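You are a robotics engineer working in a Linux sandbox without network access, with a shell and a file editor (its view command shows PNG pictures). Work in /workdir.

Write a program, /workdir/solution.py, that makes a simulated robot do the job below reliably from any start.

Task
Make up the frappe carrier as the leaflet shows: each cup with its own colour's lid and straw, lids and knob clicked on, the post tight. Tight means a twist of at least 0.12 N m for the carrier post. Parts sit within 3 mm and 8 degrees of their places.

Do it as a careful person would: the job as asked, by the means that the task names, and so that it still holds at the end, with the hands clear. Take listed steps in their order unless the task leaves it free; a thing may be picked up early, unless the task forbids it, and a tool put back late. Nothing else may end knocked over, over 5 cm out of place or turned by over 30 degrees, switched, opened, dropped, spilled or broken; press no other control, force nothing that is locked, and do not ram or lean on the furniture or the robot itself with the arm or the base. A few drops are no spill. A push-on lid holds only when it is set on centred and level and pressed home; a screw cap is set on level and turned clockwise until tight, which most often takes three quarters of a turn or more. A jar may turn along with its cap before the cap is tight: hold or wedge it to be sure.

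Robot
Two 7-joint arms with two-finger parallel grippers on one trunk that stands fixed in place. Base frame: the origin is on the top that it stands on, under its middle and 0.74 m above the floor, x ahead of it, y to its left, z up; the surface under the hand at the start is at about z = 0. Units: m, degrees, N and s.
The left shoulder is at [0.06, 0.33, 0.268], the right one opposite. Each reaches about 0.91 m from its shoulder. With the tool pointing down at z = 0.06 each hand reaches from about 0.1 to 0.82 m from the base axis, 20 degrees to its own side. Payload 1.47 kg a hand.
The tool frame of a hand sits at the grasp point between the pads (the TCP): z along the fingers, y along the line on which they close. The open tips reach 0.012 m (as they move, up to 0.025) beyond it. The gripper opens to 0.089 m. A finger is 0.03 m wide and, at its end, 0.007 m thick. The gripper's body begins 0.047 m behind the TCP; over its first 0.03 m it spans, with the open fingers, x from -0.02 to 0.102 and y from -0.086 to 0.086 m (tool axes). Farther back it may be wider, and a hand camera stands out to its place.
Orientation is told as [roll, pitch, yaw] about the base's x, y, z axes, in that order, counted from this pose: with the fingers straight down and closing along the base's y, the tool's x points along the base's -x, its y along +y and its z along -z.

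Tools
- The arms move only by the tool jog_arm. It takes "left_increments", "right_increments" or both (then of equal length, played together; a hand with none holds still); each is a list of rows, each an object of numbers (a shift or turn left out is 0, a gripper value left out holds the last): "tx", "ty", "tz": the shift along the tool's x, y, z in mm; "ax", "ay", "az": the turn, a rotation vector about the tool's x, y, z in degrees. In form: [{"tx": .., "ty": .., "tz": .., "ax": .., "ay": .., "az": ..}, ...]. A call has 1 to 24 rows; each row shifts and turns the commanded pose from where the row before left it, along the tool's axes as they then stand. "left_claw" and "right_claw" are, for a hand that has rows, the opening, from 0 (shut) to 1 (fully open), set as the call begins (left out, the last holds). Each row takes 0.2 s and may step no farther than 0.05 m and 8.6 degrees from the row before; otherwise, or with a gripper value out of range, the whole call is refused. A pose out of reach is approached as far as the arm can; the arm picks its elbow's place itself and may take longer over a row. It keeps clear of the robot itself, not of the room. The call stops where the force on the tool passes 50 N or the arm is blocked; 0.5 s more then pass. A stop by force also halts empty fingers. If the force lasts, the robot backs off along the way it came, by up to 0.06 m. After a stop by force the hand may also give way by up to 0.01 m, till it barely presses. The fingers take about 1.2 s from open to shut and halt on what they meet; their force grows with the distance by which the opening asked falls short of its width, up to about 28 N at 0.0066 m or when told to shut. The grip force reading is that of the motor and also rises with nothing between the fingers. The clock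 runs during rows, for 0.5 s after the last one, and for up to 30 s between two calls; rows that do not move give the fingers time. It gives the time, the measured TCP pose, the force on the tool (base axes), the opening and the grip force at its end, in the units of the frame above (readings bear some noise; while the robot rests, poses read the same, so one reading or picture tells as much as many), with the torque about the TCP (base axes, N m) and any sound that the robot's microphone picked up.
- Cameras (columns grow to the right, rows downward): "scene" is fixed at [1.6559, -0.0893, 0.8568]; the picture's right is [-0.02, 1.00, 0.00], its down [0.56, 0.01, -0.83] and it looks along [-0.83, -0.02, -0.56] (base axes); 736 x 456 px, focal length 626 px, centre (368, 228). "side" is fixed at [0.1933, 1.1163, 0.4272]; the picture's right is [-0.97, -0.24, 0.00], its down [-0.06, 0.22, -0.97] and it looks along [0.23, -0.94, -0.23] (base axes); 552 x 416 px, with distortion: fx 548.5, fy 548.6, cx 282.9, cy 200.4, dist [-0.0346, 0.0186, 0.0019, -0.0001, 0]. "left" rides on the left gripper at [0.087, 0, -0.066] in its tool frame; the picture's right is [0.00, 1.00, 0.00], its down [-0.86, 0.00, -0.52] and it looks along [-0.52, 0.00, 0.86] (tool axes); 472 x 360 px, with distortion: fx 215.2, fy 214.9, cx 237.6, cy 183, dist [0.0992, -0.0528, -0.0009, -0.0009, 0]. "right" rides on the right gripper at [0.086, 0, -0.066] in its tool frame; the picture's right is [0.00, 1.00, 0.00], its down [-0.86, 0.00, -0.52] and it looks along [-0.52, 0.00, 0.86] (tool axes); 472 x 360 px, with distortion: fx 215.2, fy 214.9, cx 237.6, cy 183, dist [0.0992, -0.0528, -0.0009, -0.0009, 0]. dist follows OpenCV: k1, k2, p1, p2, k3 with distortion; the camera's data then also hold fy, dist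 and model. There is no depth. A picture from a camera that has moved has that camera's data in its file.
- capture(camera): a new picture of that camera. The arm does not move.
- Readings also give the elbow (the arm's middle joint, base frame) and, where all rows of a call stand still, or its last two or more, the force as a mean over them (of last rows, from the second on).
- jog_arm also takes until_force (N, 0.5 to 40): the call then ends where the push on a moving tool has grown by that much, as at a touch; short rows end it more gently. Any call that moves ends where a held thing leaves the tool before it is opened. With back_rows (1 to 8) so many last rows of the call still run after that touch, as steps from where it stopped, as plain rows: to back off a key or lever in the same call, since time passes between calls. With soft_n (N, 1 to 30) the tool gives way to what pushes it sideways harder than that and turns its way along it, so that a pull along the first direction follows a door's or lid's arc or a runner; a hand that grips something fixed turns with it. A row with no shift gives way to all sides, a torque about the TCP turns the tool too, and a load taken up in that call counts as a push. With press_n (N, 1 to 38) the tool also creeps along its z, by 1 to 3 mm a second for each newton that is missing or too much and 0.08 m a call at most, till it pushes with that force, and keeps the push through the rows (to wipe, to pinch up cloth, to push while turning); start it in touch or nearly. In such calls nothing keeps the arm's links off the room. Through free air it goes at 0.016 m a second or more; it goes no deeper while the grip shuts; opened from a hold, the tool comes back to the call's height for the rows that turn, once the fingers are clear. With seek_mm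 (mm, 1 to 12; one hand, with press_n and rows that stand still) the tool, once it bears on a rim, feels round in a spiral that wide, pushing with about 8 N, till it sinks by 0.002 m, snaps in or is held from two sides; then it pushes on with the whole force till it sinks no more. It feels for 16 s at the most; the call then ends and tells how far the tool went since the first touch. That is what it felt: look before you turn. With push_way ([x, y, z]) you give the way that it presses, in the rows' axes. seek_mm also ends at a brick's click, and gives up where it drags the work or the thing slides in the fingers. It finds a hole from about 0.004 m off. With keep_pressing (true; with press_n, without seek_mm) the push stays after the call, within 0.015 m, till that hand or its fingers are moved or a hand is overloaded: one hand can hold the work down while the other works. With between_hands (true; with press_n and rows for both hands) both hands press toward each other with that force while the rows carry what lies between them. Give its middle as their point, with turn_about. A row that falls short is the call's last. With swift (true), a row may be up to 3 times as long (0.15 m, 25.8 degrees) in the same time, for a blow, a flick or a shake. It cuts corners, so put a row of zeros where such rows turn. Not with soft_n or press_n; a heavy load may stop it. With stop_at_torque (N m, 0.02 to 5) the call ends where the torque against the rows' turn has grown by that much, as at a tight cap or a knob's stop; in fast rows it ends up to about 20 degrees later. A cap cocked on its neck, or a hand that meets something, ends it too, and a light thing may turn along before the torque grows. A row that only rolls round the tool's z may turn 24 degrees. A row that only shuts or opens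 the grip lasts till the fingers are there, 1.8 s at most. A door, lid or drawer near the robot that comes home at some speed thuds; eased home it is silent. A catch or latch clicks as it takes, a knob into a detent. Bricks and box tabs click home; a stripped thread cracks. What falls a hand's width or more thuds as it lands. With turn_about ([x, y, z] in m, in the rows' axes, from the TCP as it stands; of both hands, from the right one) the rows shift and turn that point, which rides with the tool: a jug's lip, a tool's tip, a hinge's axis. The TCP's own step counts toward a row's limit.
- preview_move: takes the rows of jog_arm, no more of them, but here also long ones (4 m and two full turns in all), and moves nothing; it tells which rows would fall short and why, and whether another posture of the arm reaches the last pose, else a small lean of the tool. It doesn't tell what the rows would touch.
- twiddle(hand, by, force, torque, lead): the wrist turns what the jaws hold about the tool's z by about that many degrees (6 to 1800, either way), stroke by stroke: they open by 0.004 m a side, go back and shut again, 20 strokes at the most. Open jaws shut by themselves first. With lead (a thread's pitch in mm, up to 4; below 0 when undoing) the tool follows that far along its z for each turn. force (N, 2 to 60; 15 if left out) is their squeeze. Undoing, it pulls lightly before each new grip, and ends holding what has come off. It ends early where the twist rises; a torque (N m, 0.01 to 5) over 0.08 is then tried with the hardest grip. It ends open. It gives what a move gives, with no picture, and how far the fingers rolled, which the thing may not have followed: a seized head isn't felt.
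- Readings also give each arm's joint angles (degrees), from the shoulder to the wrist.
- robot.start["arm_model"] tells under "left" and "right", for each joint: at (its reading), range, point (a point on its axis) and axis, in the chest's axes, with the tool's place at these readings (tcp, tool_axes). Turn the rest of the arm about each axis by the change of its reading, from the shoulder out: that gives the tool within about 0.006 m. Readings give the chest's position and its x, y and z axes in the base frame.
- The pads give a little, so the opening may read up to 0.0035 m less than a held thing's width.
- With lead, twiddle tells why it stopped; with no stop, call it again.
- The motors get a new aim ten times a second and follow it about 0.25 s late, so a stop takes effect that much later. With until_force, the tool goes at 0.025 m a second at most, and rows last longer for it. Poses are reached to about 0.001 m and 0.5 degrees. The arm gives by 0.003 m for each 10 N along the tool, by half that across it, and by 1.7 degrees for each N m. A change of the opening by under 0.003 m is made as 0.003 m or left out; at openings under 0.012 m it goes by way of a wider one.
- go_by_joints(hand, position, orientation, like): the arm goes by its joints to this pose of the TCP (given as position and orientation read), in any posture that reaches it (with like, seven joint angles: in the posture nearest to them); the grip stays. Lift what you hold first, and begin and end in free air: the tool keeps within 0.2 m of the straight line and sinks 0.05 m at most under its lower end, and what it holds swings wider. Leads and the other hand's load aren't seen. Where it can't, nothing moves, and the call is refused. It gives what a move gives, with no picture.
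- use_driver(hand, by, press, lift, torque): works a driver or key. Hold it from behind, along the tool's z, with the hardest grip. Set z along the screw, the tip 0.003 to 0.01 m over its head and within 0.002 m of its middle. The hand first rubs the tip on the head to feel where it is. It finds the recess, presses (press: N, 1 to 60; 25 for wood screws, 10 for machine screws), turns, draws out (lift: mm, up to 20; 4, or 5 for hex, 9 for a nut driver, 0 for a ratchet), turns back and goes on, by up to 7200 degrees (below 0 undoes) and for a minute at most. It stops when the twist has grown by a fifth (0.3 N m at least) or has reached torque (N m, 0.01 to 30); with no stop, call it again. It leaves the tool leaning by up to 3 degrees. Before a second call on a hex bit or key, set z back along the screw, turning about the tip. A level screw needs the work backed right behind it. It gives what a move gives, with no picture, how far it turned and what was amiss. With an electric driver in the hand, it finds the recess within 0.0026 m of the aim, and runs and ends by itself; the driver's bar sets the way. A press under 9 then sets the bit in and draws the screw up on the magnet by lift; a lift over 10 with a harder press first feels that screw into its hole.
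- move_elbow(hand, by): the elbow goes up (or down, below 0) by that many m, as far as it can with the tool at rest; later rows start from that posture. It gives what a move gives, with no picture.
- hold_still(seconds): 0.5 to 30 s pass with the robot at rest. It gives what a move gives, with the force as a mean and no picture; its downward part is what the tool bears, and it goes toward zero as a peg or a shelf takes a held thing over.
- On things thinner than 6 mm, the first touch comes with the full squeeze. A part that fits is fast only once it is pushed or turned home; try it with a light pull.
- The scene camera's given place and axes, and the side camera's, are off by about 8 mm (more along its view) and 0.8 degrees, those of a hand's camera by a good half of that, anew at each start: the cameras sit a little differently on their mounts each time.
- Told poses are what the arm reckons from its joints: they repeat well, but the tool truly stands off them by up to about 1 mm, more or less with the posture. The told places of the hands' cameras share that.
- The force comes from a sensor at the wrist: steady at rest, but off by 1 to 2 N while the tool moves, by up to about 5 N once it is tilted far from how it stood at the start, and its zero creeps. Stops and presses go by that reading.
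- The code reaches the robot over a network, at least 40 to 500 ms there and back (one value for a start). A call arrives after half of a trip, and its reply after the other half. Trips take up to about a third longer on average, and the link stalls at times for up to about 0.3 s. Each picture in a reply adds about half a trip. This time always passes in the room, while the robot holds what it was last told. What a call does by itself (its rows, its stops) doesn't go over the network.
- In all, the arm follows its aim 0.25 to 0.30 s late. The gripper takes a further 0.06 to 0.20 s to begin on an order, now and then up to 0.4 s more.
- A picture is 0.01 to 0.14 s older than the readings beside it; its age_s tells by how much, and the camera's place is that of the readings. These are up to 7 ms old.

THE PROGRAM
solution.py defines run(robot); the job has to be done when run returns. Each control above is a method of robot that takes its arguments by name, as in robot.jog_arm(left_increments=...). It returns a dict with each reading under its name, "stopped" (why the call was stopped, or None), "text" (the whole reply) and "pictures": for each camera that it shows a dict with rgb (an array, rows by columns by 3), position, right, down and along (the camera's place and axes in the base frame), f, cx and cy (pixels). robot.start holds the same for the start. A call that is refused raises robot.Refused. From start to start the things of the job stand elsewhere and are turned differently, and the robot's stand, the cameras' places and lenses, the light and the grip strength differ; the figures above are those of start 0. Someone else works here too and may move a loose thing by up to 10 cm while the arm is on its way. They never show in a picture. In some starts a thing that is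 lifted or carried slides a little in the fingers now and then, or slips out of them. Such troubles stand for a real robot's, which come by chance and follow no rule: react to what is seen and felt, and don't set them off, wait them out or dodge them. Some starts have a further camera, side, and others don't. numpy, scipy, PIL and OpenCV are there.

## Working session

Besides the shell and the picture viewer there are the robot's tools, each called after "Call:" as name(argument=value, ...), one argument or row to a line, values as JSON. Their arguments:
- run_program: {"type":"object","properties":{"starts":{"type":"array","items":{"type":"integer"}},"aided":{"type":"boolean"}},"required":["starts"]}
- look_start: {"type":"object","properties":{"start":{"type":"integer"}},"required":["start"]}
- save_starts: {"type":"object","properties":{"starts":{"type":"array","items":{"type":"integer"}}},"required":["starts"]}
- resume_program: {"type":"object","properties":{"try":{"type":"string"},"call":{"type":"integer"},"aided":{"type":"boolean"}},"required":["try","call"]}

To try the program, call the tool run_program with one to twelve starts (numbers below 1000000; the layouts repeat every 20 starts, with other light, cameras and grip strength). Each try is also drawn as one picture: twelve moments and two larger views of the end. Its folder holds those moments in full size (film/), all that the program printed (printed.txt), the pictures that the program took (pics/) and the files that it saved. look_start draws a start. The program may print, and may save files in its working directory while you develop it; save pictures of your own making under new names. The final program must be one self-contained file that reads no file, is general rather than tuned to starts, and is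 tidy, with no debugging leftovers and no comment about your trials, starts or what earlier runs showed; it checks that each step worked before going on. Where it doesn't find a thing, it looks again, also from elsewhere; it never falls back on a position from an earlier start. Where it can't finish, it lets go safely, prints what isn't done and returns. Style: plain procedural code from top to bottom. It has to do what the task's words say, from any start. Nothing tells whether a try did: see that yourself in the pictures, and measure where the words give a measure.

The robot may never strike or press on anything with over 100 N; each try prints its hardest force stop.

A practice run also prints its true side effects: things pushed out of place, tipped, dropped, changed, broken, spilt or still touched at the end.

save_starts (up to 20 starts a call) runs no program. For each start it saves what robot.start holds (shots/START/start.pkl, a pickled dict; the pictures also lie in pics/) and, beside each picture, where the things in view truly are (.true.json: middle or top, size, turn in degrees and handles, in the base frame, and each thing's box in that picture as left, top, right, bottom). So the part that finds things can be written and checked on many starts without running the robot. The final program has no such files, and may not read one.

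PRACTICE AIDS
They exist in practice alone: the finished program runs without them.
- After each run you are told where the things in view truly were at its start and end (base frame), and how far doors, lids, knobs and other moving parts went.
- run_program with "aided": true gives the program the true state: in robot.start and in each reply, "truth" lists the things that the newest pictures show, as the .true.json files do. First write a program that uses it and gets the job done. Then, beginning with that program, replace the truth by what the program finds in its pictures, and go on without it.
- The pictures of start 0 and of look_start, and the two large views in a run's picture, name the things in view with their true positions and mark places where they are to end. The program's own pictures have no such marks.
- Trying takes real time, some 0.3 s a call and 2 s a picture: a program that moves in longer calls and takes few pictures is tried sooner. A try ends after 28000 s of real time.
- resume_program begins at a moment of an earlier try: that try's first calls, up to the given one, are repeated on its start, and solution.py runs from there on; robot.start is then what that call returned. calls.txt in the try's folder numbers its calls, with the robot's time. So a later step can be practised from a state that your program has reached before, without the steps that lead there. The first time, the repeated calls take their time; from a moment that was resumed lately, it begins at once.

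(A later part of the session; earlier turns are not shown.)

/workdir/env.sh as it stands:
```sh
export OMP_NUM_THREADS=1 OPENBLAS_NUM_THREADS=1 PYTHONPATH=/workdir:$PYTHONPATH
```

```bash
cd /workdir; cat src/b_see.py
```

```text
# ---------------------------------------------------------------- pictures

def make_view(hand, picture, tool, gap):
    """An undistorted picture with its field of edge directions and the pose that it was taken from."""
    lens = np.array([[picture['f'], 0, picture['cx']], [0, picture.get('fy', picture['f']), picture['cy']], [0, 0, 1]])
    rows, columns = picture['rgb'].shape[:2]
    u, v = cv2.initUndistortRectifyMap(lens, np.array(picture.get('dist', np.zeros(5)), float), None, lens,
                                       (columns, rows), cv2.CV_32FC1)
    image = cv2.remap(picture['rgb'].astype(np.float32), u, v, cv2.INTER_CUBIC, borderMode=cv2.BORDER_REPLICATE)
    image = cv2.GaussianBlur(image, (0, 0), 0.7)
    du, dv = cv2.Sobel(image, -1, 1, 0) / 8, cv2.Sobel(image, -1, 0, 1) / 8
    uu, vv, uv = (du * du).sum(2), (dv * dv).sum(2), (du * dv).sum(2)
    edges = cv2.GaussianBlur(np.stack([uu - vv, 2 * uv], 2) / (uu + vv + 40)[..., None], (0, 0), 0.7)
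    return dict(hand=hand, image=image, edges=edges, tool=tool, gap=gap, load=[], lens=lens,
                valid=(u > 2) & (v > 2) & (u < columns - 3) & (v < rows - 3), eye=np.array(picture['position'], float),
                axes=np.stack([picture['right'], picture['down'], picture['along']], 1))


def camera(view):
    """The camera's place and axes, corrected for how it sits on its mount."""
    mount = state['mount'][view['hand']]
    return view['eye'] + view['axes'] @ mount[:3], view['axes'] @ turned(mount[3:])


def project(view, points, tangents=None):
    """Pixels of points; with tangents, also the unit normals of the curves there."""
    eye, axes = (part.astype(np.float32) for part in camera(view))
    local = (np.asarray(points, np.float32) - eye) @ axes
    flat = local[..., :2] / np.maximum(local[..., 2:], 0.005)
    pixels = flat * np.diag(view['lens'])[:2].astype(np.float32) + view['lens'][:2, 2].astype(np.float32)
    if tangents is None:
        return pixels
    along = tangents @ axes
    along = along[..., :2] - flat * along[..., 2:]
    return pixels, unit(np.stack([along[..., 1], -along[..., 0]], -1))


def sample(image, pixels, outside=0):
    return cv2.remap(image, np.ascontiguousarray(pixels, np.float32), None, cv2.INTER_LINEAR, borderValue=outside)


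def cover(view, thing):
    """For each pixel, the height below which this thing is hidden by the others or by the fingers."""
    pieces = [piece for other in parts() if other is not thing and not other['held'] for piece in slices(other)]
    pieces += [slab_corners(name) for name in ('carrier', 'rack') if things[name]['p'] is not None and name != thing['kind']]
    pieces.sort(key=lambda piece: piece[:, 2].mean())
    heights = np.full(view['valid'].shape, -0.1, np.float32)
    for piece in pieces:
        fill(heights, project(view, piece), piece[:, 2].mean() - 0.002)
    for piece in view['load'] if not thing['held'] else []:
        fill(heights, project(view, piece), 9)
    for other in parts():  # A part can't be told from what looks like it, whichever is in front.
        same_colour = thing['kind'] == 'straw' and thing['held'] and other['colour'] == thing['colour']
        both_pale = thing['kind'] in ('pot', 'post') and other['kind'] in ('pot', 'post', 'tin') and not thing['held']
        if other is not thing and not other['held'] and (same_colour or both_pale):
            fill(heights, project(view, slices(other).reshape(-1, 3)), 9)
    for low, high in finger_boxes(view['gap']) if view['tool'] else []:
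        corners = np.stack(np.meshgrid(*zip(low, high)), -1).reshape(-1, 3)
        if thing['held']:  # The pads' faces lie behind it.
            corners[:, 1] += np.sign(corners[:, 1]) * (0.002 + 0.15 * view['gap'] * (corners[:, 0] < 0))
        fill(heights, project(view, view['tool'][0] + corners @ view['tool'][1].T), 9)
    heights[~view['valid']] = 9
    return cv2.dilate(heights, np.ones((5, 5), np.uint8))


# ---------------------------------------------------------------- models of what the camera sees

@functools.lru_cache(None)
def solid_model(kind, count):
    """About count points on the rings and sides of a part, then a few on its faces for their paint.

    Columns: radius, height, angle, side (for points of a silhouette line), weight, and the normals of two faces.
    """
    shape, rows, paints = SHAPES[kind], [], []
    steps = np.diff(shape, axis=0)
    normals = unit(np.column_stack([steps[:, 1], -steps[:, 0]]))
    lengths = np.minimum(steps[:, 1], 14 * shape[:, 0].max())
    spacing = (2 * np.pi * shape[:, 0].sum() + 2 * lengths.sum()) / count
    for k in range(1, len(shape) - 1):
        n = max(2, round(2 * np.pi * shape[k, 0] / spacing))
        rows += [[*shape[k], (i + 0.5) * 2 * np.pi / n, 0, PROFILES[kind][k][2], *normals[k - 1], *normals[k]] for i in range(n)]
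    for k in np.flatnonzero(steps[:, 1] > 0.003):
        n = max(1, round(lengths[k] / spacing))
        rows += [[*(shape[k] + steps[k] * (i + 0.5) / n), 0, side, 1, *normals[k], *normals[k]] for i in range(n) for side in (1, -1)]
    for k, row in enumerate(PROFILES[kind]):
        spots = [(0.35, 0.3), (0.5, -0.3), (0.65, 0), (0.8, 0)] if k < len(steps) and steps[k, 1] else [(0.45, 0.8), (0.45, 2.9), (0.45, 5)]
        for share, angle in (spots if row[3] else []):
            rows.append([*(shape[k] + steps[k] * share), angle, 0, 1, *normals[k], *normals[k]])
            paints.append(row[3])
    return np.array(rows, np.float32), np.array(paints)


@functools.lru_cache(None)
def flat_model(kind, count):
    """Points and tangents on the edges of a flat thing in its own frame, then points for its paints."""
    if kind == 'leaflet':
        lines = [[(-0.2, s), (0.2, s)] for s in (0.0, 0.095, 0.182, 0.267, 0.297)]
        lines += [[(u, 0.095 if abs(u) == 0.1 else 0), (u, 0.267)] for u in (-0.21, -0.1, 0, 0.1, 0.21)]
        lines = [on_leaflet(*np.transpose(line)) for line in lines]
        spots = [(on_leaflet(u, 0.045), 'grey') for u in (-0.18, -0.025, 0.02, 0.18)]
        spots += [(on_leaflet(u, s), 'grey') for u, s in ((-0.18, 0.15), (-0.08, 0.24), (0.02, 0.22), (0.08, 0.22), (0.17, 0.28))]
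        spots += [(on_leaflet(u, s), 'ink') for u, s in ((-0.15, 0.215), (-0.05, 0.12), (-0.108, 0.04), (0.07, 0.045), (0.13, 0.045))]
        spots += [((u, -0.015, 0), 'wood') for u in (-0.18, -0.06, 0.06, 0.18)]
    else:
        x, y, z = SLABS[kind]
        lines = [[(x - 0.015, y, z), (0.015 - x, y, z)], [(-x, y - 0.015, z), (-x, 0.015 - y, z)]]
        lines = [np.array(line) * [sign, sign, 1] for line in lines for sign in (1, -1)]
        spots = [((sign * u, sign * v, z), paint) for sign in (1, -1) for beyond, paint in ((-0.012, 'grey'), (0.012, 'wood'))
                 for share in (-0.75, -0.4, 0, 0.4, 0.75) for u, v in ((x + beyond, share * y), (share * x, y + beyond))]
    wells = WELLS if kind == 'carrier' else []
    if kind == 'carrier':
        spots = [((u, v, z), 'wood') for u in (-0.083, 0, 0.083) for v in (-0.07, 0.07)]
        spots += [((u + d, v, WELL_FLOOR + 0.002), colour) for colour, (u, v) in CUP_WELLS.items() for d in (-0.006, 0.006)]
    spacing = (sum(np.linalg.norm(b - a) for a, b in lines) + sum(2 * np.pi * radius for _, radius in wells)) / count
    rows = []
    for a, b in lines:
        n = max(1, round(np.linalg.norm(b - a) / spacing))
        rows += [[*(a + (b - a) * (i + 0.5) / n), *unit(b - a)] for i in range(n)]
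    for (u, v), radius in wells:
        n = max(2, round(2 * np.pi * radius / spacing))
        rows += [[*([u, v, z] + radius * spoke), *np.cross(spoke, UP)] for spoke in level(np.arange(n) * 2 * np.pi / n)]
    rows += [[*spot, 1, 0, 0] for spot, _ in spots]
    return np.array(rows, np.float32), np.array([paint for _, paint in spots])


def outline(kind, p, a, eye, count):
    """Model points, tangents and weights (0 where unseen) for many poses, and the paints of the last points."""
    p, a = p.astype(np.float32), a.astype(np.float32)
    if kind not in SHAPES:
        rows, paints = flat_model(kind, count)
        axes = np.stack([a, np.cross(UP, a), np.broadcast_to(UP, a.shape)], 1).astype(np.float32)
        return p[:, None] + rows[:, :3] @ axes, rows[:, 3:] @ axes, np.ones((len(p), len(rows)), np.float32), paints
    rows, paints = solid_model(kind, count)
    r, z, angle, side, plain, r1, z1, r2, z2 = rows.T
    sight = eye.astype(np.float32) - p
    high = np.sum(sight * a, 1, keepdims=True)
    toward = sight - high * a
    far = np.linalg.norm(toward, axis=1, keepdims=True) + 1e-6
    axes = np.stack([toward / far, np.cross(a, toward / far), a], 1)
    graze = (r - z1 * (high - z) / np.maximum(r1, 1e-6)) / far
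    cos = np.where(side != 0, np.clip(graze, -1, 1), np.cos(angle))
    sin = np.where(side != 0, side * np.sqrt(1 - cos * cos), np.sin(angle))
    facing, next_facing = (nr * (far * cos - r) + nz * (high - z) for nr, nz in ((r1, z1), (r2, z2)))
    first, second = facing > 0, next_facing > 0
    weight = np.where(side != 0, np.abs(graze) < 1, np.where(first & second, plain, first | second))
    weight[:, -len(paints):] *= np.clip(2.5 * facing[:, -len(paints):] / np.hypot(far, high) - 0.25, 0, 1)
    for radius, height in SHAPES[kind][1:-1].astype(np.float32):
        share = (height - z) / (high - z + 1e-7)
        beside = (r * cos * (1 - share) + share * far) ** 2 + (r * sin * (1 - share)) ** 2
        weight = weight * ~((share > 1e-4) & (share < 1) & (beside < (radius - 2e-4) ** 2))
    points = np.stack([r * cos, r * sin, z + 0 * cos], 2)
    tangents = np.where(side[:, None] != 0, np.stack([-z1 * cos, -z1 * sin, r1 + 0 * cos], 2), np.stack([-sin, cos, 0 * cos], 2))
    return p[:, None] + points @ axes, tangents @ axes, weight.astype(np.float32), paints


def has_paint(view, pixels, name, shade=1):
    """From 0 to 1, how well the colours at these pixels agree with a paint; shade is how much darker they may be."""
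    if name == 'steel':  # It mirrors the mat or the table.
        return np.maximum(has_paint(view, pixels, 'grey', shade), has_paint(view, pixels, 'wood', shade / 2))
    colours = (sample(view['image'], pixels) + 8) / (state['white'][view['hand']] + 8)
    values = cv2.cvtColor(colours.astype(np.float32), cv2.COLOR_RGB2HSV)
    values[..., 0] = (values[..., 0] + 60) % 360 - 60
    low, high = np.transpose(PAINTS[name])
    return np.clip(1 + np.minimum(values - low * (1, 1, shade), high - values) / (5, 0.08, 0.15 * shade), 0, 1).prod(-1)


def rate(thing, p, a, views, covers, count):
    """How well poses of a thing agree with the pictures (up to 1), and how many pictures' worth of it is in sight."""
    edge, sight, paint = np.zeros(len(p)), np.zeros(len(p)), {}
    for view, hidden in zip(views, covers):
        pixels, margin = (project(view, p + a * size(thing)[1] / 2), 100) if thing['kind'] in SHAPES else (project(view, p), 2000)
        near = np.flatnonzero(np.all((pixels > -margin) & (pixels < np.add(hidden.shape[::-1], margin)), 1))
        for chunk in np.array_split(near, len(near) * count // 100000 + 1) if len(near) else []:
            points, tangents, weight, paints = outline(thing['kind'], p[chunk], a[chunk], camera(view)[0], count)
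            pixels, normals = project(view, points, tangents)
            shown = weight * (sample(hidden, pixels, 9) < points[..., 2])
            n = points.shape[1] - len(paints)
            field, u, v = sample(view['edges'], pixels[:, :n]), normals[:, :n, 0], normals[:, :n, 1]
            share = shown[:, :n] / (weight[:, :n].sum(1, keepdims=True) + 1e-6)
            edge[chunk] += np.sum(share * (field[..., 0] * (u * u - v * v) + field[..., 1] * 2 * u * v), 1)
            sight[chunk] += share.sum(1)
            shade = 0.45 if np.linalg.norm(p[chunk] - view['eye'], axis=1).mean() < 0.21 else 1
            for name in set(paints):
                columns = n + np.flatnonzero(paints == name)
                colour = thing['colour'] if name == 'own' else name
                unsure = colour not in COLOURS and (thing['held'] or thing['placed'])  # It mirrors what is round it.
                agrees = 1 if unsure else has_paint(view, pixels[:, columns], colour, shade)
                if name == 'white':  # A label is that bright only while it faces up.
                    agrees = np.maximum(agrees, a[chunk, 2:] < 0.7)
                totals = paint.setdefault(name, np.zeros((2, len(p))))
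                totals[:, chunk] += np.sum(shown[:, columns] * agrees, 1), shown[:, columns].sum(1)
    doubt = sum(np.log(0.05 + 0.95 * good / (every + 1e-6)) * every / (every + 0.5) for good, every in paint.values())
    judged = sum(every / (every + 0.5) for _, every in paint.values())
    return np.exp((doubt - 0.02) / (judged + 0.03)) * (0.25 + 0.75 * edge / (sight + 0.02)), sight


def match(thing, views):
    """How well the thing's present pose agrees with the pictures, and how much of it they show."""
    score, sight = rate(thing, thing['p'][None], thing['a'][None], views, [cover(view, thing) for view in views], 100)
    return score[0], sight[0]


def coloured_spots(thing, views, covers, spots, floor, heights):
    """The spots over which the part's colour shows at one of these heights above the floor."""
    rows = np.resize(spots, (len(spots) // 1000 + 1, 1000, 2))
    points = np.concatenate([np.dstack([rows, height_at(floor, rows) + height]) for height in heights])
    good, every = 0, 0
    for view, hidden in zip(views, covers):
        pixels = project(view, points)
        shown = sample(hidden, pixels, 9) < points[..., 2]
        good, every = good + shown * has_paint(view, pixels, thing['colour']), every + shown
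    share = (good / (every + 0.5)).reshape(len(heights), -1).max(0)[:len(spots)]
    return spots[share >= 0.4 * share.max()]


def search(thing, views, spots, tipped=False, axes=None):
    """The best pose of a resting thing, evolved from first guesses with its middle over these spots."""
    covers, solid, floors = [cover(view, thing) for view in views], thing['kind'] in SHAPES, (relief(thing, 3), relief(thing))

    def any_axes(n):
        if not solid:
            return level(random.uniform(0, 2 * np.pi, n))
        lean = np.radians(random.choice([0, 20, 20, 40, 55, 70, 85, 85, 85, 90, 90, 105, 140, 180], n) * tipped)[:, None]
        return np.cos(lean) * UP + np.sin(lean) * level(random.uniform(0, 2 * np.pi, n))

    if solid:
        spots = coloured_spots(thing, views, covers, spots, floors[1], (0.005, 0.022, 0.047, 0.07) if tipped else (size(thing)[1] * 0.6,))
        spots = np.tile(spots, (np.clip(8000 // len(spots), 1, 200) if tipped else 1, 1))
    free = [1, 1, 0] if not solid else [tipped] * 3
    xy, axes = spots, any_axes(len(spots)) if axes is None else np.broadcast_to(axes, (len(spots), 3))
    stages = [(150, 1.0), (60, 0.8), (30, 0.6), (12, 0.4), (6, 0.25), (3, 0.15), (1, 0)] if any(free) else [(30, 0.6), (6, 0.3), (1, 0)]
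    for stage, (keep, spread) in enumerate(stages):
        low, p = (np.concatenate([rest(thing, xy[i:i + 5000], axes[i:i + 5000], floor) for i in range(0, len(xy), 5000)]) for floor in floors)
        propped = p[:, 2] > low[:, 2] + 0.001
        p[:, 2] = np.where(random.random(len(p)) < 0.5, low[:, 2], p[:, 2]) if not stage else np.clip(z, low[:, 2], p[:, 2])
        scores, sight = rate(thing, p, axes, views, covers, (70 if stage else 30) * (1 if solid else 2))
        if tipped and stage:
            scores *= np.where(would_tip(thing, xy, axes, floors[1]), np.where(propped, 0.95, 0.8), 1)
        if thing['kind'] in ('post', 'straw'):  # It can't stand on its head.
            scores *= axes[:, 2] > -0.8
        order = np.argsort(-scores * sight / (sight + 0.3))[:5000]
        if keep == 1:
            return scores[order[0]] * min(1, sight[order[0]] / 0.4), p[order[0]], axes[order[0]]
        cells = np.round(np.column_stack([xy[order] / 0.01, axes[order] * 2]) / spread)
        best = order[np.sort(np.unique(cells, axis=0, return_index=True)[1])[:keep]]
        brood = max(12, 400 // keep)
        noise = random.normal(size=(len(best) * brood, 6)) * spread * random.uniform(0.2, 1.5, (len(best) * brood, 1))
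        noise[::brood] = 0
        xy = np.repeat(xy[best], brood, 0) + noise[:, :2] * (0.005 if solid else 0.012)
        z = np.repeat(p[best, 2], brood) + noise[:, 2] * 0.008
        axes = unit(np.repeat(axes[best], brood, 0) + noise[:, 3:] * free * (0.2 if solid else 0.08))
        if tipped and spread > 0.5:
            axes[1::3] = any_axes(len(axes[1::3]))


def edge_offsets(thing, view, hidden, reach):
    """How far the picture's edges lie from the outline (pixels), their weights, and how a shift of each point changes that."""
    eye, axes = camera(view)
    points, tangents, weight, paints = outline(thing['kind'], thing['p'][None], thing['a'][None], eye, 200 if thing['kind'] in SHAPES else 400)
    points, tangents, weight = (values[0, :-len(paints)] for values in (points, tangents, weight))
    pixels, normals = project(view, points, tangents)
    steps = np.arange(-reach - 1, reach + 1.01, 0.5)
    strip = sample(view['image'], pixels[:, None] + steps[:, None] * normals[:, None])
    change, steps = strip[:, 2:] - strip[:, :-2], steps[2:-2]
    # The carrier's top is brighter and redder than its wells, its sides and the mat.
    strength = np.maximum(0, change @ [0.9, 0.3, -0.2]) if thing['kind'] == 'carrier' else np.linalg.norm(change, axis=2)
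    before, here, after = strength[:, :-2], strength[:, 1:-1], strength[:, 2:]
    peaks = here * (here >= before) * (here >= after)
    best = np.arange(len(points)), np.argmax(np.sqrt(peaks) * np.exp(-0.8 * (steps / reach) ** 2), 1)
    offsets = steps[best[1]] + 0.25 * (before - after)[best] / np.minimum((before - 2 * here + after)[best], -1e-6)
    weight = weight * (sample(hidden, pixels[None], 9)[0] < points[:, 2]) * np.clip((peaks[best] - 3) / 9, 0, 1)
    local = (points - eye) @ axes
    depth = np.maximum(local[:, 2:], 0.005)
    slope = np.column_stack([normals, -np.sum(normals * local[:, :2] / depth, 1)]) * view['lens'][0, 0] / depth
    return points, offsets * (weight > 0), weight, slope @ axes.T


def fit(thing, views, play, reaches=(3, 2, 1.5, 1.5), axes=np.eye(3), pivot=None, mount=False):
    """Pulls the thing's outline onto the edges in the pictures; with mount, the camera's seat is fitted too.

    play is how far the thing may be off: along the axes, then round them (radians) about the pivot.
    A part may also look a little thicker or thinner than it is.
    """
    pivot = thing['p'] if pivot is None else pivot
    stiffness = 1 / np.r_[play, 3e-4 if thing['kind'] in SHAPES else 1e-6, [0.008] * 3 + [0.01] * 3 if mount else []] ** 2
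    moved = np.r_[np.zeros(7), state['mount'][views[0]['hand']] if mount else []]
    for reach in reaches:
        rows, offsets, weights = [], [], []
        for view in views:
            points, offset, weight, slope = edge_offsets(thing, view, cover(view, thing), reach)
            eye, seat = camera(view)
            outward = unit(np.cross(np.cross(thing['a'], points - thing['p']), thing['a']))
            columns = [slope @ axes, np.cross(points - pivot, slope) @ axes, np.sum(slope * outward, 1, keepdims=True)]
            rows.append(np.hstack(columns + ([-slope @ seat, -np.cross(points - eye, slope) @ seat] if mount else [])))
            offsets.append(offset)
            weights.append(weight)
        rows, offsets, weights = np.vstack(rows), np.concatenate(offsets), np.concatenate(weights)
        step, moved[6] = np.zeros(len(moved)), 0
        for width in (reach, reach / 2, reach / 3, reach / 3):
            weighted = rows.T * 0.5 * weights / (1 + ((offsets - rows @ step) / width) ** 2)
            step = np.linalg.solve(weighted @ rows + np.diag(stiffness), weighted @ offsets - stiffness * moved)
        moved += step
        turn = turned(axes @ step[3:6])
        thing['p'], thing['a'] = pivot + axes @ step[:3] + turn @ (thing['p'] - pivot), turn @ thing['a']
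        pivot = pivot + axes @ step[:3]
        if mount:
            state['mount'][views[0]['hand']] = moved[7:].copy()


def spots_round(centre, radius, step):
    grid = np.mgrid[-radius:radius:step, -radius:radius:step].reshape(2, -1).T
    return centre[:2] + grid[np.linalg.norm(grid, axis=1) <= radius]


def list_things():
    things.clear()
    names = [(kind, kind, 'grey') for kind in ('carrier', 'mat', 'leaflet', 'rack')]
    names += [(f'{colour} {kind}', kind, colour) for kind in ('cup', 'lid', 'straw') for colour in COLOURS]
    names += [('sugar tin', 'tin', 'pink'), ('coffee tin', 'tin', 'brown'), ('knob', 'knob', 'brown'), ('post', 'post', 'steel')]
    names += [(f'milk pot {n}', 'pot', 'grey') for n in range(1, 5)]
    for name, kind, colour in names:
        things[name] = dict(name=name, kind=kind, colour=colour, p=None, a=UP, held=None, placed=False,
                            score=0, moved=0, studied=0, faint=False, tries=0)


def balance(views):
    """Takes the bare mat in these pictures of one camera as its neutral colour."""
    mat = things['mat']
    points = mat['p'] + random.uniform([-1, -1, 1], [1, 1, 1], (1, 800, 3)) * SLABS['mat'] @ frame(mat).T
    colours = [sample(view['image'], project(view, points))[sample(cover(view, mat), project(view, points), 9) < 0] for view in views]
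    state['white'][views[0]['hand']] = np.median(np.concatenate(colours), 0)


def find(thing, views, spots, sure=0.75):
    """The score and the best pose of a part over these spots; standing is tried first, and preferred."""
    best = search(thing, views, spots)
    for where in (spots_round(best[1], 0.016, 0.004), spots[::2]):
        if best[0] < sure:
            other = search(thing, views, where, True)
            best = other if other[0] > best[0] + 0.03 and tilt(other[2]) > 6 else best
    return best
```

```bash
cd /workdir; cat dev.py | head -120; cat tmp/sh.py; cat wrap.py
```

```text
import sys,glob,pickle,time,types,json
sys.path.insert(0,'/workdir')
import numpy as np, cv2
from tools import sheet,truth,start
np.set_printoptions(precision=4,suppress=True,linewidth=200)
def build():
    return ''.join(open(f).read() for f in sorted(glob.glob('/workdir/src/[a-z]_*.py')))
def load():
    src=build(); open('/workdir/tmp/built.py','w').write(src)
    M=types.ModuleType('main'); exec(compile(src,'/workdir/tmp/built.py','exec'),M.__dict__); return M
def tool_of(M,pic):
    C=np.stack([pic['right'],pic['down'],pic['along']],1)
    s,c=np.sin(np.radians(31)),np.cos(np.radians(31))
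    Ct=np.array([[0,1,0],[-c,0,-s],[-s,0,c]]).T
    R=C@Ct.T
    return np.array(pic['position'])-R@[0.086,0,-0.066],R
def survey_views(M,run):
    return [M.make_view(h,r['pictures'][h],tool_of(M,r['pictures'][h]) if h!='scene' else None,0.0887) for h,r in pickle.load(open(f'/workdir/runs/{run}/log.pkl','rb')) if h!='left']
def draw(M,view,ths,sc=2,cov=None):
    o=cv2.resize(np.clip(view['image'][:,:,::-1]*1.2,0,255).astype(np.uint8),None,fx=sc,fy=sc,interpolation=cv2.INTER_CUBIC)
    for t in ths:
        if t['p'] is None or t['kind']=='rack': continue
        X,T,w,paints=M.outline(t['kind'],t['p'][None],t['a'][None],M.camera(view)[0],120 if t['kind'] in M.SHAPES else 300)
        uv=M.project(view,X); hid=M.sample(M.cover(view,t),uv,9)[0]<X[0,:,2]
        for (x,y),k,h in zip(uv[0,:-len(paints)],w[0],hid):
            if k>0 and abs(x)<2000 and abs(y)<2000: cv2.circle(o,(int(round((x+0.5)*sc-0.5)),int(round((y+0.5)*sc-0.5))),1 if sc>2 else 0,(0,255,0) if h else (255,0,255),-1)
    if cov is not None:
        m=cv2.resize((M.cover(view,cov)>5).astype(np.uint8),None,fx=sc,fy=sc); o[cv2.morphologyEx(m,cv2.MORPH_GRADIENT,np.ones((2,2)))>0]=(0,255,255)
    return o
def true_for(M,t,T):
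    key={'cup':t['colour']+' frappe cup','straw':t['colour']+' drinking straw','pot':'milk portion pot','tin':t['name'],'knob':'carrying knob','post':'carrier post'}.get(t['kind'])
    c=[x for x in T if x['name']==key]
    if not c or t['p'] is None: return None
    return min(c,key=lambda x:np.linalg.norm(x['centre']-M.middle(t)))
def pic_of(run,n,hand='right'):
    from PIL import Image
    import os
    f=sorted([x for x in glob.glob(f'/workdir/runs/{run}/pics/*.png') if not os.path.basename(x).startswith('000')],key=lambda x:int(os.path.basename(x).split('_')[0]))[n-1]
    d=json.load(open(f[:-3]+'json')); d['rgb']=np.array(Image.open(f).convert('RGB')); return d
def snaps(run): return pickle.load(open(f'/workdir/runs/{run}/snaps.pkl','rb'))
def restore(M,run,s):
    import copy
    th,mount,white,fx=copy.deepcopy(s['pre']); M.things.clear(); M.things.update(th); M.state.update(mount=mount,white=white,fixtures=fx,hand=s['hand'])
    upgrade(M)
    v=M.make_view(s['hand'],pic_of(run,s.get('k',s['number']),s['hand']),s['tool'],s['gap']); v['number']=s['number']
    for t in M.parts():
        if t.get('held'): v['load']=M.slices(t)
    return v
def all_views(M,run,upto=99):
    import os
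    n=len([x for x in glob.glob(f'/workdir/runs/{run}/pics/*.png') if not os.path.basename(x).startswith('000')]); out=[]
    for k in range(2,min(n,upto)+1):
        p=pic_of(run,k)
        if p['rgb'].shape[1]!=472: continue
        v=M.make_view('right',p,tool_of(M,p),0.0887); v['number']=k; out.append(v)
    return out
def load_state(M,run,which=0):
    f=sorted(glob.glob(f'/workdir/runs/{run}/state_*.pkl'),key=lambda x:int(x.split('_')[-1][:-4]))[which]
    th,st=pickle.load(open(f,'rb')); M.things.clear(); M.things.update(th); M.state.update(st); upgrade(M)
def upgrade(M):
    for t in M.things.values():
        for k,v in dict(held=None,placed=False,score=0,moved=0,studied=0,faint=False,tries=0).items(): t.setdefault(k,v)
        if t['kind']=='post': t['colour']='steel'
        if t['kind']=='pot': t.setdefault('well',M.POT_WELLS[int(t['name'][-1])-1])
# sh.py run n1 n2 ... : sheet of raw pictures
from dev import *
run=sys.argv[1]; ims=[]
for n in map(int,sys.argv[2:]):
    im=pic_of(run,n)['rgb'][:,:,::-1].copy(); im=cv2.resize(im,(708,540),interpolation=cv2.INTER_CUBIC); cv2.putText(im,str(n),(5,20),0,0.7,(0,255,255),2); ims.append(im)
while len(ims)%2: ims.append(ims[0]*0)
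cv2.imwrite('/workdir/tmp/o.png',np.vstack([np.hstack(ims[i:i+2]) for i in range(0,len(ims),2)]))
# dev wrapper: runs the built program with logging (not part of the final program)
import os
os.environ['OMP_NUM_THREADS']=os.environ['OPENBLAS_NUM_THREADS']='1'
import copy,sys,time,pickle,traceback,types,builtins
sys.path.insert(0,'/workdir')
import numpy as np, cv2
cv2.setNumThreads(1)
import dev
def make(src):
    M=types.ModuleType('main'); open('built.py','w').write(src); exec(compile(src,'built.py','exec'),M.__dict__); return M
def run_logged(robot,src,entry=None,drop=0,MOST=1,CAP=2500):
    rng=np.random.default_rng()
    M=make(src); TX=open('texts.txt','w',buffering=1); SN=[]; M.log=lambda *a: log(*a); F=open('log.txt','w',buffering=1); D={'depth':0,'truth':[],'n':0,'t0':time.time(),'view':None}
    def log(*a): print(f"{D['n']:4d} {M.state.get('reply',{}).get('clock',0):6.1f}"+' '*D['depth'],*a,file=F)
    def short(x):
        if isinstance(x,dict): return x.get('name') or 'v%s'%x.get('number')
        if isinstance(x,np.ndarray): return str(x.round(4).tolist()) if x.size<=3 else '..'
        if isinstance(x,(tuple,list)): return '('+','.join(short(y) for y in x[:4])+')'
        if isinstance(x,(float,np.floating)): return '%.4f'%x
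        return str(x)
    class R:
        start=robot.start; Refused=robot.Refused
        def __getattr__(s,name):
            def f(**k):
                h=M.state.get('hand'); rows=k.get(str(h)+'_increments') or []; t=M.load() if rows else None
                if t and len(rows)>=6 and 'until_force' not in k and D.get('in_travel') and t.get('injected',0)<MOST and rng.random()<(drop.get(t['kind'],drop['else']) if drop else 0):
                    t['injected']=t.get('injected',0)+1; i=int(rng.integers(1,len(rows)-2))
                    robot.jog_arm(**{h+'_increments':rows[:i]})
                    robot.jog_arm(**{h+'_increments':rows[i:i+3],h+'_claw':min(1,(t['width']+0.012)/0.089)}); D['n']+=2
                    k={h+'_increments':[{}],h+'_claw':0}; log('INJECT',t['name'])
                try: r=getattr(robot,name)(**k)
                finally: D['n']+=1
                if name=='capture': D['truth']=r.get('truth',[]) or []; return r
                TX.write('%d %s\n'%(D['n'],' | '.join(l for l in r['text'].split('\n') if not l.startswith(('left_','right_','chest','clock')))))
                h=M.state['hand']; rows=k.get(h+'_increments')
                log('>',name,len(rows) if rows else '',{a:round(b,2) for a,b in k.items() if isinstance(b,(int,float))} or '',r[h+'_position'],r[h+'_orientation'],'gap',r[h+'_finger_gap'],'F',r[h+'_contact_force'],'q',[round(x) for x in r[h+'_joint angles']],r.get('heard') or '',('STOP '+r['stopped']) if r['stopped'] else '')
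                return r
            return f
    def err(t):
        if t['p'] is None or t['kind'] not in M.SHAPES: return ''
        q=dev.true_for(M,t,D['truth']) if D['truth'] else None
        o=f"p {t['p'].round(4)} tilt {M.tilt(t['a']):.1f}"
        if t.get('held'): o+=f" held {(t['held'][0]*1000).round(1)} {np.degrees(np.arctan2(-t['held'][1][0],-t['held'][1][2])):.1f}"
        return o+(f" ERR {((M.middle(t)-q['centre'])*1000).round(1)} true tilt {q['tilt']}" if q else '')
    def wrap(name,pic=False):
        g=getattr(M,name)
        def f(*a,**k):
            if name not in QUIET: log(name,*[short(x) for x in a[:2]])
            if pic or name=='look_at': pre=copy.deepcopy((M.things,M.state['mount'],M.state['white'],M.state['fixtures']))
            D['depth']+=1; t0=time.process_time()
            try: r=g(*a,**k)
            finally: D['depth']-=1
            t=a[0] if a and isinstance(a[0],dict) and 'kind' in a[0] else None; extra=''
            if name=='look': D['view']=r; D['vn']=D['n']; D['k']=D.get('k',0)+1; return r
            if pic and D['view'] is not None and D['view']['tool']:
                v=D['view']; c=t or M.things['carrier']
                if c['p'] is not None: extra='m %.2f/%.1f v%d'%(*M.match(c,[v]),v['number'])
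                if name=='measure_carrier': extra+=f" c {c['p'][:2].round(4)} {np.degrees(np.arctan2(c['a'][1],c['a'][0])):.2f}"
                SN.append(dict(what=name,name=c['name'],n=D['vn'],k=D['k'],number=v['number'],hand=v['hand'],tool=v['tool'],gap=v['gap'],pre=pre,truth=D['truth'])); pickle.dump(SN,open('snaps.pkl','wb'))
                cv2.imwrite('v%03d.jpg'%v['number'],dev.draw(M,v,M.things.values(),2),[1,88])
            log('=',name,short(r),t['name'] if t else '',err(t) if t else '',extra,'cpu %.1f'%(time.process_time()-t0) if time.process_time()-t0>2 else '')
            if name=='survey':
                log('mount',{h:(m*1000).round(1).tolist() for h,m in M.state['mount'].items()},M.state['white'])
                try: D['truth']=D['all']
                except KeyError: pass
                for x in M.things.values(): log('  ',x['name'],'%.2f'%x.get('score',0),err(x) or short((x['p'],x['a'])))
            if name in('survey','bring') or name=='plan' and r is None:
                keep={k:v for k,v in M.state.items() if k not in('robot','views','reply')}
                pickle.dump((M.things,keep),open('state_%d.pkl'%D['n'],'wb'))
                if name=='bring': log('CHECKPOINT',D['n'],t['name'])
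            return r
        setattr(M,name,f)
    QUIET={'look','adopt','measure_grip','measure_carrier','plan','measure_seat','sits','locate','find'}
    for n in 'survey seek take plan set_down line_up lower feel_for_seat press press_knob sits calibrate give_up tighten put_in recover bring adopt look look_at find look_over go_ready has_moved in_the_way grip'.split():
        if hasattr(M,n): wrap(n)
    for n in 'locate measure_grip measure_carrier measure_seat study'.split(): wrap(n,True)
    tr=M.travel
    def travel(*a,**k):
        D['in_travel']=1
        try: return tr(*a,**k)
        finally: D['in_travel']=0
    M.travel=travel
    br=M.bring; tk=M.take
    class Abort(Exception): pass
    def take(t):
        if drop and (M.state['reply']['clock']-D['t_part']>480 or D['noway']>=2): raise Abort
        try: return tk(t)
        except RuntimeError as e:
            D['noway']+='no way' in str(e) or 'nowhere' in str(e); raise
    M.take=take
    def bring(t):
        D['t_part']=M.state['reply']['clock']; D['noway']=0; below=M.seat_of(t)
        if drop and D['t_part']>CAP: raise RuntimeError('dev time cap')
        try:
            if not(below and below.get('failed')): br(t)
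        except Abort: pass
        except Exception:
            log(traceback.format_exc()); builtins.print(traceback.format_exc()[-400:])
            M.give_up()
        if not t['placed'] and drop:
            log('FAILED',t['name']); builtins.print('FAILED',t['name']); t['placed']=t['failed']=True
            if t['p'] is None: t['p'],t['a']=np.array([-0.2,0.7,0]),M.UP
    M.bring=bring
    if drop and drop.get('force'):
        names=['knob','milk pot 2','milk pot 4','sugar tin','coffee tin','red straw','red cup','blue lid']; pick=[rng.choice(names[:5]) if rng.random()<drop['force'] else None,rng.choice(names[1:]) if rng.random()<drop['force'] else None]
        ch=M.choose_hand
        def choose_hand(t):
            if t['name']==pick[0]:
                w=M.plan_with('left',t)
                if w: log('FORCE left'); M.change_to('left'); D['forced']=t; return w
            if t['name']==pick[1] and t is M.state['due']: pick[1]=None; log('FORCE aside'); return None
            return ch(t)
        M.choose_hand=choose_hand; sd=M.set_down
        def set_down(t,*a):
            if t['name']==pick[0]: pick[0]=None
            return sd(t,*a)
        M.set_down=set_down
    rv=M.review
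    def review(views,target=None):
        rv(views,target)
        if len(views)>1: log('REVIEW',' '.join('%s %.2f/%.1f'%(t['name'].replace('milk ',''),*M.match(t,views)) for t in M.parts() if t['placed'] and not t.get('failed')))
    M.review=review
    D['all']=robot.start.get('truth') or []
    def pr(*a):
        log('PRINT',*a)
        if not drop or 'slipped' not in a[0]: builtins.print(*a)
    M.print=pr
    try: (entry or (lambda M,r:M.run(r)))(M,R())
    except Exception: log(traceback.format_exc()); builtins.print(traceback.format_exc()[-600:])
    import resource; log('END cpu %.0f real %.0f rss %.0f'%(time.process_time(),time.time()-D['t0'],resource.getrusage(0).ru_maxrss/1000))
```

```bash
cd /workdir; . ./env.sh; python3 - <<'E'
import cv2,numpy as np
a=cv2.imread('runs/015_start46/v159.jpg');b=cv2.imread('runs/015_start46/v160.jpg')
cv2.imwrite('tmp/o.png',np.hstack([a,b]))
E
```

```text
(no output)
```

View /workdir/tmp/o.png

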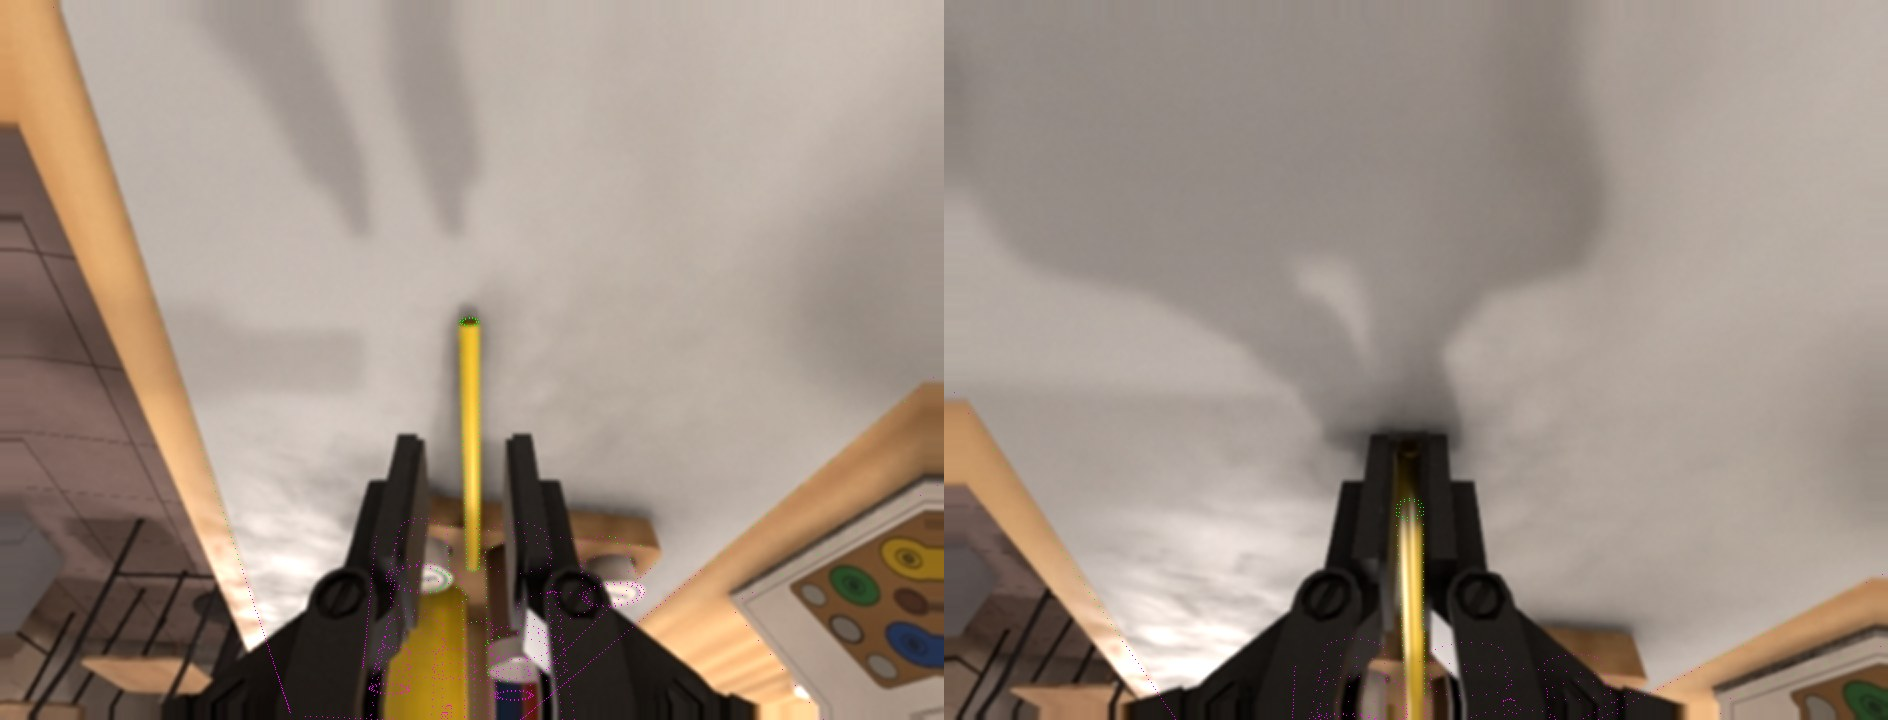

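```bash
cd /workdir; for s in 41 43 44 48 49 50 51 53; do echo == $s; grep "PRINT\|FAILED\|FORCE" runs/015_start$s/log.txt | sed -e 's/  */ /g' | cut -c1-150 | uniq -f2 | tail -24; done
```

```text
== 41
 131 432.8 PRINT milk pot 3: the milk pot 3 slipped out of the fingers
 323 912.2 FAILED milk pot 3
 363 1017.9 PRINT sugar tin: the sugar tin can't be made out
 456 1240.6 FAILED sugar tin
 486 1312.1 PRINT red cup: the red cup slipped out of the fingers
 539 1477.6 PRINT yellow cup: the yellow cup slipped out of the fingers
 634 1745.5 PRINT blue cup: the blue cup slipped out of the fingers
 694 1921.2 PRINT red lid: the red lid slipped out of the fingers
 849 2427.3 PRINT blue lid: the blue lid slipped out of the fingers
 890 2543.3 PRINT Stopping: dev time cap
 890 2543.3 PRINT Not done: red straw, yellow straw, green straw, blue straw
== 43
 101 346.4 PRINT milk pot 1: the milk pot 1 slipped out of the fingers
 204 648.5 FORCE aside
 428 1199.0 PRINT yellow lid: the yellow lid slipped out of the fingers
 502 1394.3 PRINT green lid: the green lid slipped out of the fingers
 550 1517.5 PRINT blue lid: the blue lid slipped out of the fingers
 622 1714.5 PRINT yellow straw: the yellow straw slipped out of the fingers
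 678 1868.6 PRINT green straw: the green straw slipped out of the fingers
 764 2120.1 PRINT blue cup: the arm was stopped: stopped in row 15 (right hand): the arm was blocked (forearm on something outside); the commanded pos
 832 2298.3 PRINT blue straw: the blue straw slipped out of the fingers
 868 2406.6 PRINT blue straw: there is no way to take the blue straw
 891 2474.6 FAILED blue straw
 899 2506.2 PRINT All parts are in place.
== 44
 114 355.3 PRINT milk pot 2: the milk pot 2 slipped out of the fingers
 161 464.9 PRINT milk pot 3: the milk pot 3 slipped out of the fingers
 210 582.3 PRINT milk pot 4: the milk pot 4 slipped out of the fingers
 256 692.5 PRINT sugar tin: the sugar tin slipped out of the fingers
 472 1200.7 PRINT yellow lid: the yellow lid slipped out of the fingers
 535 1354.5 PRINT green lid: the green lid slipped out of the fingers
 652 1631.1 PRINT green straw: the green straw slipped out of the fingers
 684 1746.4 PRINT green straw: the green straw is nowhere to be seen
 755 1989.8 FAILED green straw
 767 2013.9 PRINT blue straw: the blue straw slipped out of the fingers
 842 2221.1 PRINT All parts are in place.
== 48
 136 464.8 PRINT milk pot 3: the milk pot 3 slipped out of the fingers
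 360 1120.5 PRINT yellow cup: the yellow cup slipped out of the fingers
 497 1518.3 PRINT red lid: the red lid slipped out of the fingers
 554 1681.3 PRINT yellow lid: the yellow lid slipped out of the fingers
 602 1812.7 PRINT green lid: the green lid slipped out of the fingers
 659 1982.5 PRINT blue lid: the blue lid slipped out of the fingers
 794 2374.1 PRINT All parts are in place.
== 49
 121 395.7 PRINT milk pot 2: the milk pot 2 slipped out of the fingers
 311 911.6 PRINT red cup: the red cup slipped out of the fingers
 452 1271.7 PRINT yellow lid: the yellow lid slipped out of the fingers
 505 1416.7 PRINT green lid: the arm was stopped: stopped in row 17 (right hand): the arm was blocked (upper arm on something outside); the commanded 
 510 1428.0 PRINT green lid: the green lid slipped out of the fingers
 583 1608.4 PRINT blue lid: the blue lid slipped out of the fingers
 719 1962.7 PRINT All parts are in place.
== 50
 165 475.1 FORCE left
 276 740.0 PRINT yellow cup: the yellow cup slipped out of the fingers
 397 1068.0 PRINT blue cup: the blue cup slipped out of the fingers
 473 1254.1 PRINT red lid: the red lid slipped out of the fingers
 630 1747.1 FAILED red lid
 708 1940.3 PRINT blue lid: the blue lid slipped out of the fingers
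 746 2039.2 FAILED red straw
 802 2170.5 PRINT blue straw: the blue straw slipped out of the fingers
 853 2316.1 PRINT All parts are in place.
== 51
 135 399.4 FORCE left
 160 473.2 PRINT milk pot 4: the milk pot 4 slipped out of the fingers
 302 809.9 PRINT yellow cup: the yellow cup slipped out of the fingers
 345 911.5 PRINT blue cup: the blue cup slipped out of the fingers
 417 1086.6 PRINT yellow lid: the yellow lid slipped out of the fingers
 464 1226.0 PRINT yellow lid: the yellow lid can't be made out
 510 1392.0 PRINT yellow lid: the yellow lid slipped out of the fingers
 568 1590.4 FAILED yellow lid
 635 1739.4 FAILED yellow straw
 690 1878.1 PRINT All parts are in place.
== 53
 105 364.1 PRINT milk pot 2: the milk pot 2 slipped out of the fingers
 246 741.2 PRINT sugar tin: the sugar tin can't be made out
 339 952.8 FAILED sugar tin
 415 1150.6 PRINT green cup: the arm was stopped: it fell short
 422 1165.9 PRINT green cup: the green cup slipped out of the fingers
 505 1390.9 PRINT red lid: the red lid slipped out of the fingers
 556 1530.3 PRINT yellow lid: the yellow lid slipped out of the fingers
 603 1718.7 PRINT yellow lid: there is no way to take the yellow lid
 623 1784.0 FAILED yellow lid
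 634 1807.3 PRINT green lid: the green lid slipped out of the fingers
 699 1984.0 PRINT blue lid: the blue lid slipped out of the fingers
 747 2126.0 FORCE aside
 761 2177.8 PRINT red straw: there is no way to take the red straw
 786 2242.2 FAILED yellow straw
 820 2328.2 PRINT blue straw: the blue straw slipped out of the fingers
 869 2476.7 PRINT All parts are in place.
```

```bash
cd /workdir; W=170 ./K 015_start41 131 323 | grep -v "m_carrier\|REVIEW\|grip " | cut -c1-170
```

```text
131 PRINT pot 3: the pot 3 slipped out of the fingers
132 > hold_still {'seconds': 1} [0.410,-0.202,0.092] [0.0,-0.6,167.2] gap 0.0 F [0.1,0.7,-0.2] 
152 = study True pot 3 p [0.348 -0.187 0.008] tilt 0.0 ERR [0.8 -0.2 0.2] tt 0 m 0.80/1.0 v35
152 = plan ([0.348,-0.187,0.050],..,0.035,0.049) pot 3 p [0.348 -0.187 0.008] tilt 0.0 ERR [0.8 -0.2 0.2] tt 0 
154 = locate True pot 3 p [0.349 -0.186 0.008] tilt 0.0 ERR [1.1 0.1 0.3] tt 0 m 0.74/1.0 v36 
163 set_down pot 3 None
171 = plan ([0.646,-0.291,0.049],..,0.035,0.049) pot 3 p [0.646 -0.291 0.008] tilt 0.0 ERR [1.7 -0. -25.] tt 0 
173 = locate True pot 3 p [0.646 -0.291 0.008] tilt 0.0 ERR [0.3 -0.1 0.] tt 0 m 0.80/1.0 v40 
182 set_down pot 3 None
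190 = plan ([0.646,-0.291,0.049],..,0.035,0.049) pot 3 p [0.646 -0.291 0.008] tilt 0.0 ERR [0. -1.6 -25.] tt 1 
192 = locate True pot 3 p [0.645 -0.291 0.008] tilt 0.0 ERR [0.9 -0.3 0.] tt 0 m 0.79/1.0 v44 
201 set_down pot 3 None
209 = plan ([0.646,-0.291,0.049],..,0.035,0.049) pot 3 p [0.646 -0.291 0.008] tilt 0.0 ERR [-0.7 -1.8 -25.] tt 1 
211 = locate True pot 3 p [0.646 -0.291 0.008] tilt 0.0 ERR [0.6 -0.7 0.] tt 0 m 0.80/1.0 v48 
220 set_down pot 3 None
228 = plan ([0.646,-0.290,0.049],..,0.035,0.049) pot 3 p [0.646 -0.290 0.008] tilt 0.0 ERR [0.5 0.1 -24.] tt 0 
230 = locate True pot 3 p [0.646 -0.291 0.008] tilt 0.0 ERR [0.1 -1.1 0.] tt 0 m 0.79/1.0 v52 
239 set_down pot 3 None
247 = plan ([0.646,-0.291,0.049],..,0.035,0.049) pot 3 p [0.646 -0.291 0.008] tilt 0.0 ERR [0.9 -1.3 -26.] tt 0 
249 = locate True pot 3 p [0.647 -0.291 0.008] tilt 0.0 ERR [0.2 -0.4 0.] tt 0 m 0.79/1.0 v56 
258 set_down pot 3 None
266 = plan ([0.646,-0.290,0.049],..,0.035,0.049) pot 3 p [0.646 -0.290 0.008] tilt 0.0 ERR [0.7 0.2 -25.] tt 1 
268 = locate True pot 3 p [0.646 -0.290 0.008] tilt 0.0 ERR [0.9 -0.6 0.] tt 0 m 0.80/1.0 v60 
277 set_down pot 3 None
285 = plan ([0.646,-0.291,0.049],..,0.035,0.049) pot 3 p [0.646 -0.291 0.008] tilt 0.0 ERR [0.4 -0.3 -24.] tt 1 
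287 = locate True pot 3 p [0.645 -0.291 0.008] tilt 0.0 ERR [-0.1 -1.2 0.] tt 0 m 0.79/1.0 v64 
296 set_down pot 3 None
304 = plan ([0.646,-0.291,0.049],..,0.035,0.049) pot 3 p [0.646 -0.291 0.008] tilt 0.0 ERR [0.3 -0.2 -26.] tt 1 
306 = locate True pot 3 p [0.646 -0.291 0.008] tilt 0.0 ERR [0.7 -1. 0.] tt 0 m 0.80/1.0 v68 
315 set_down pot 3 None
323 FAILED pot 3
323 bring pot 4
```

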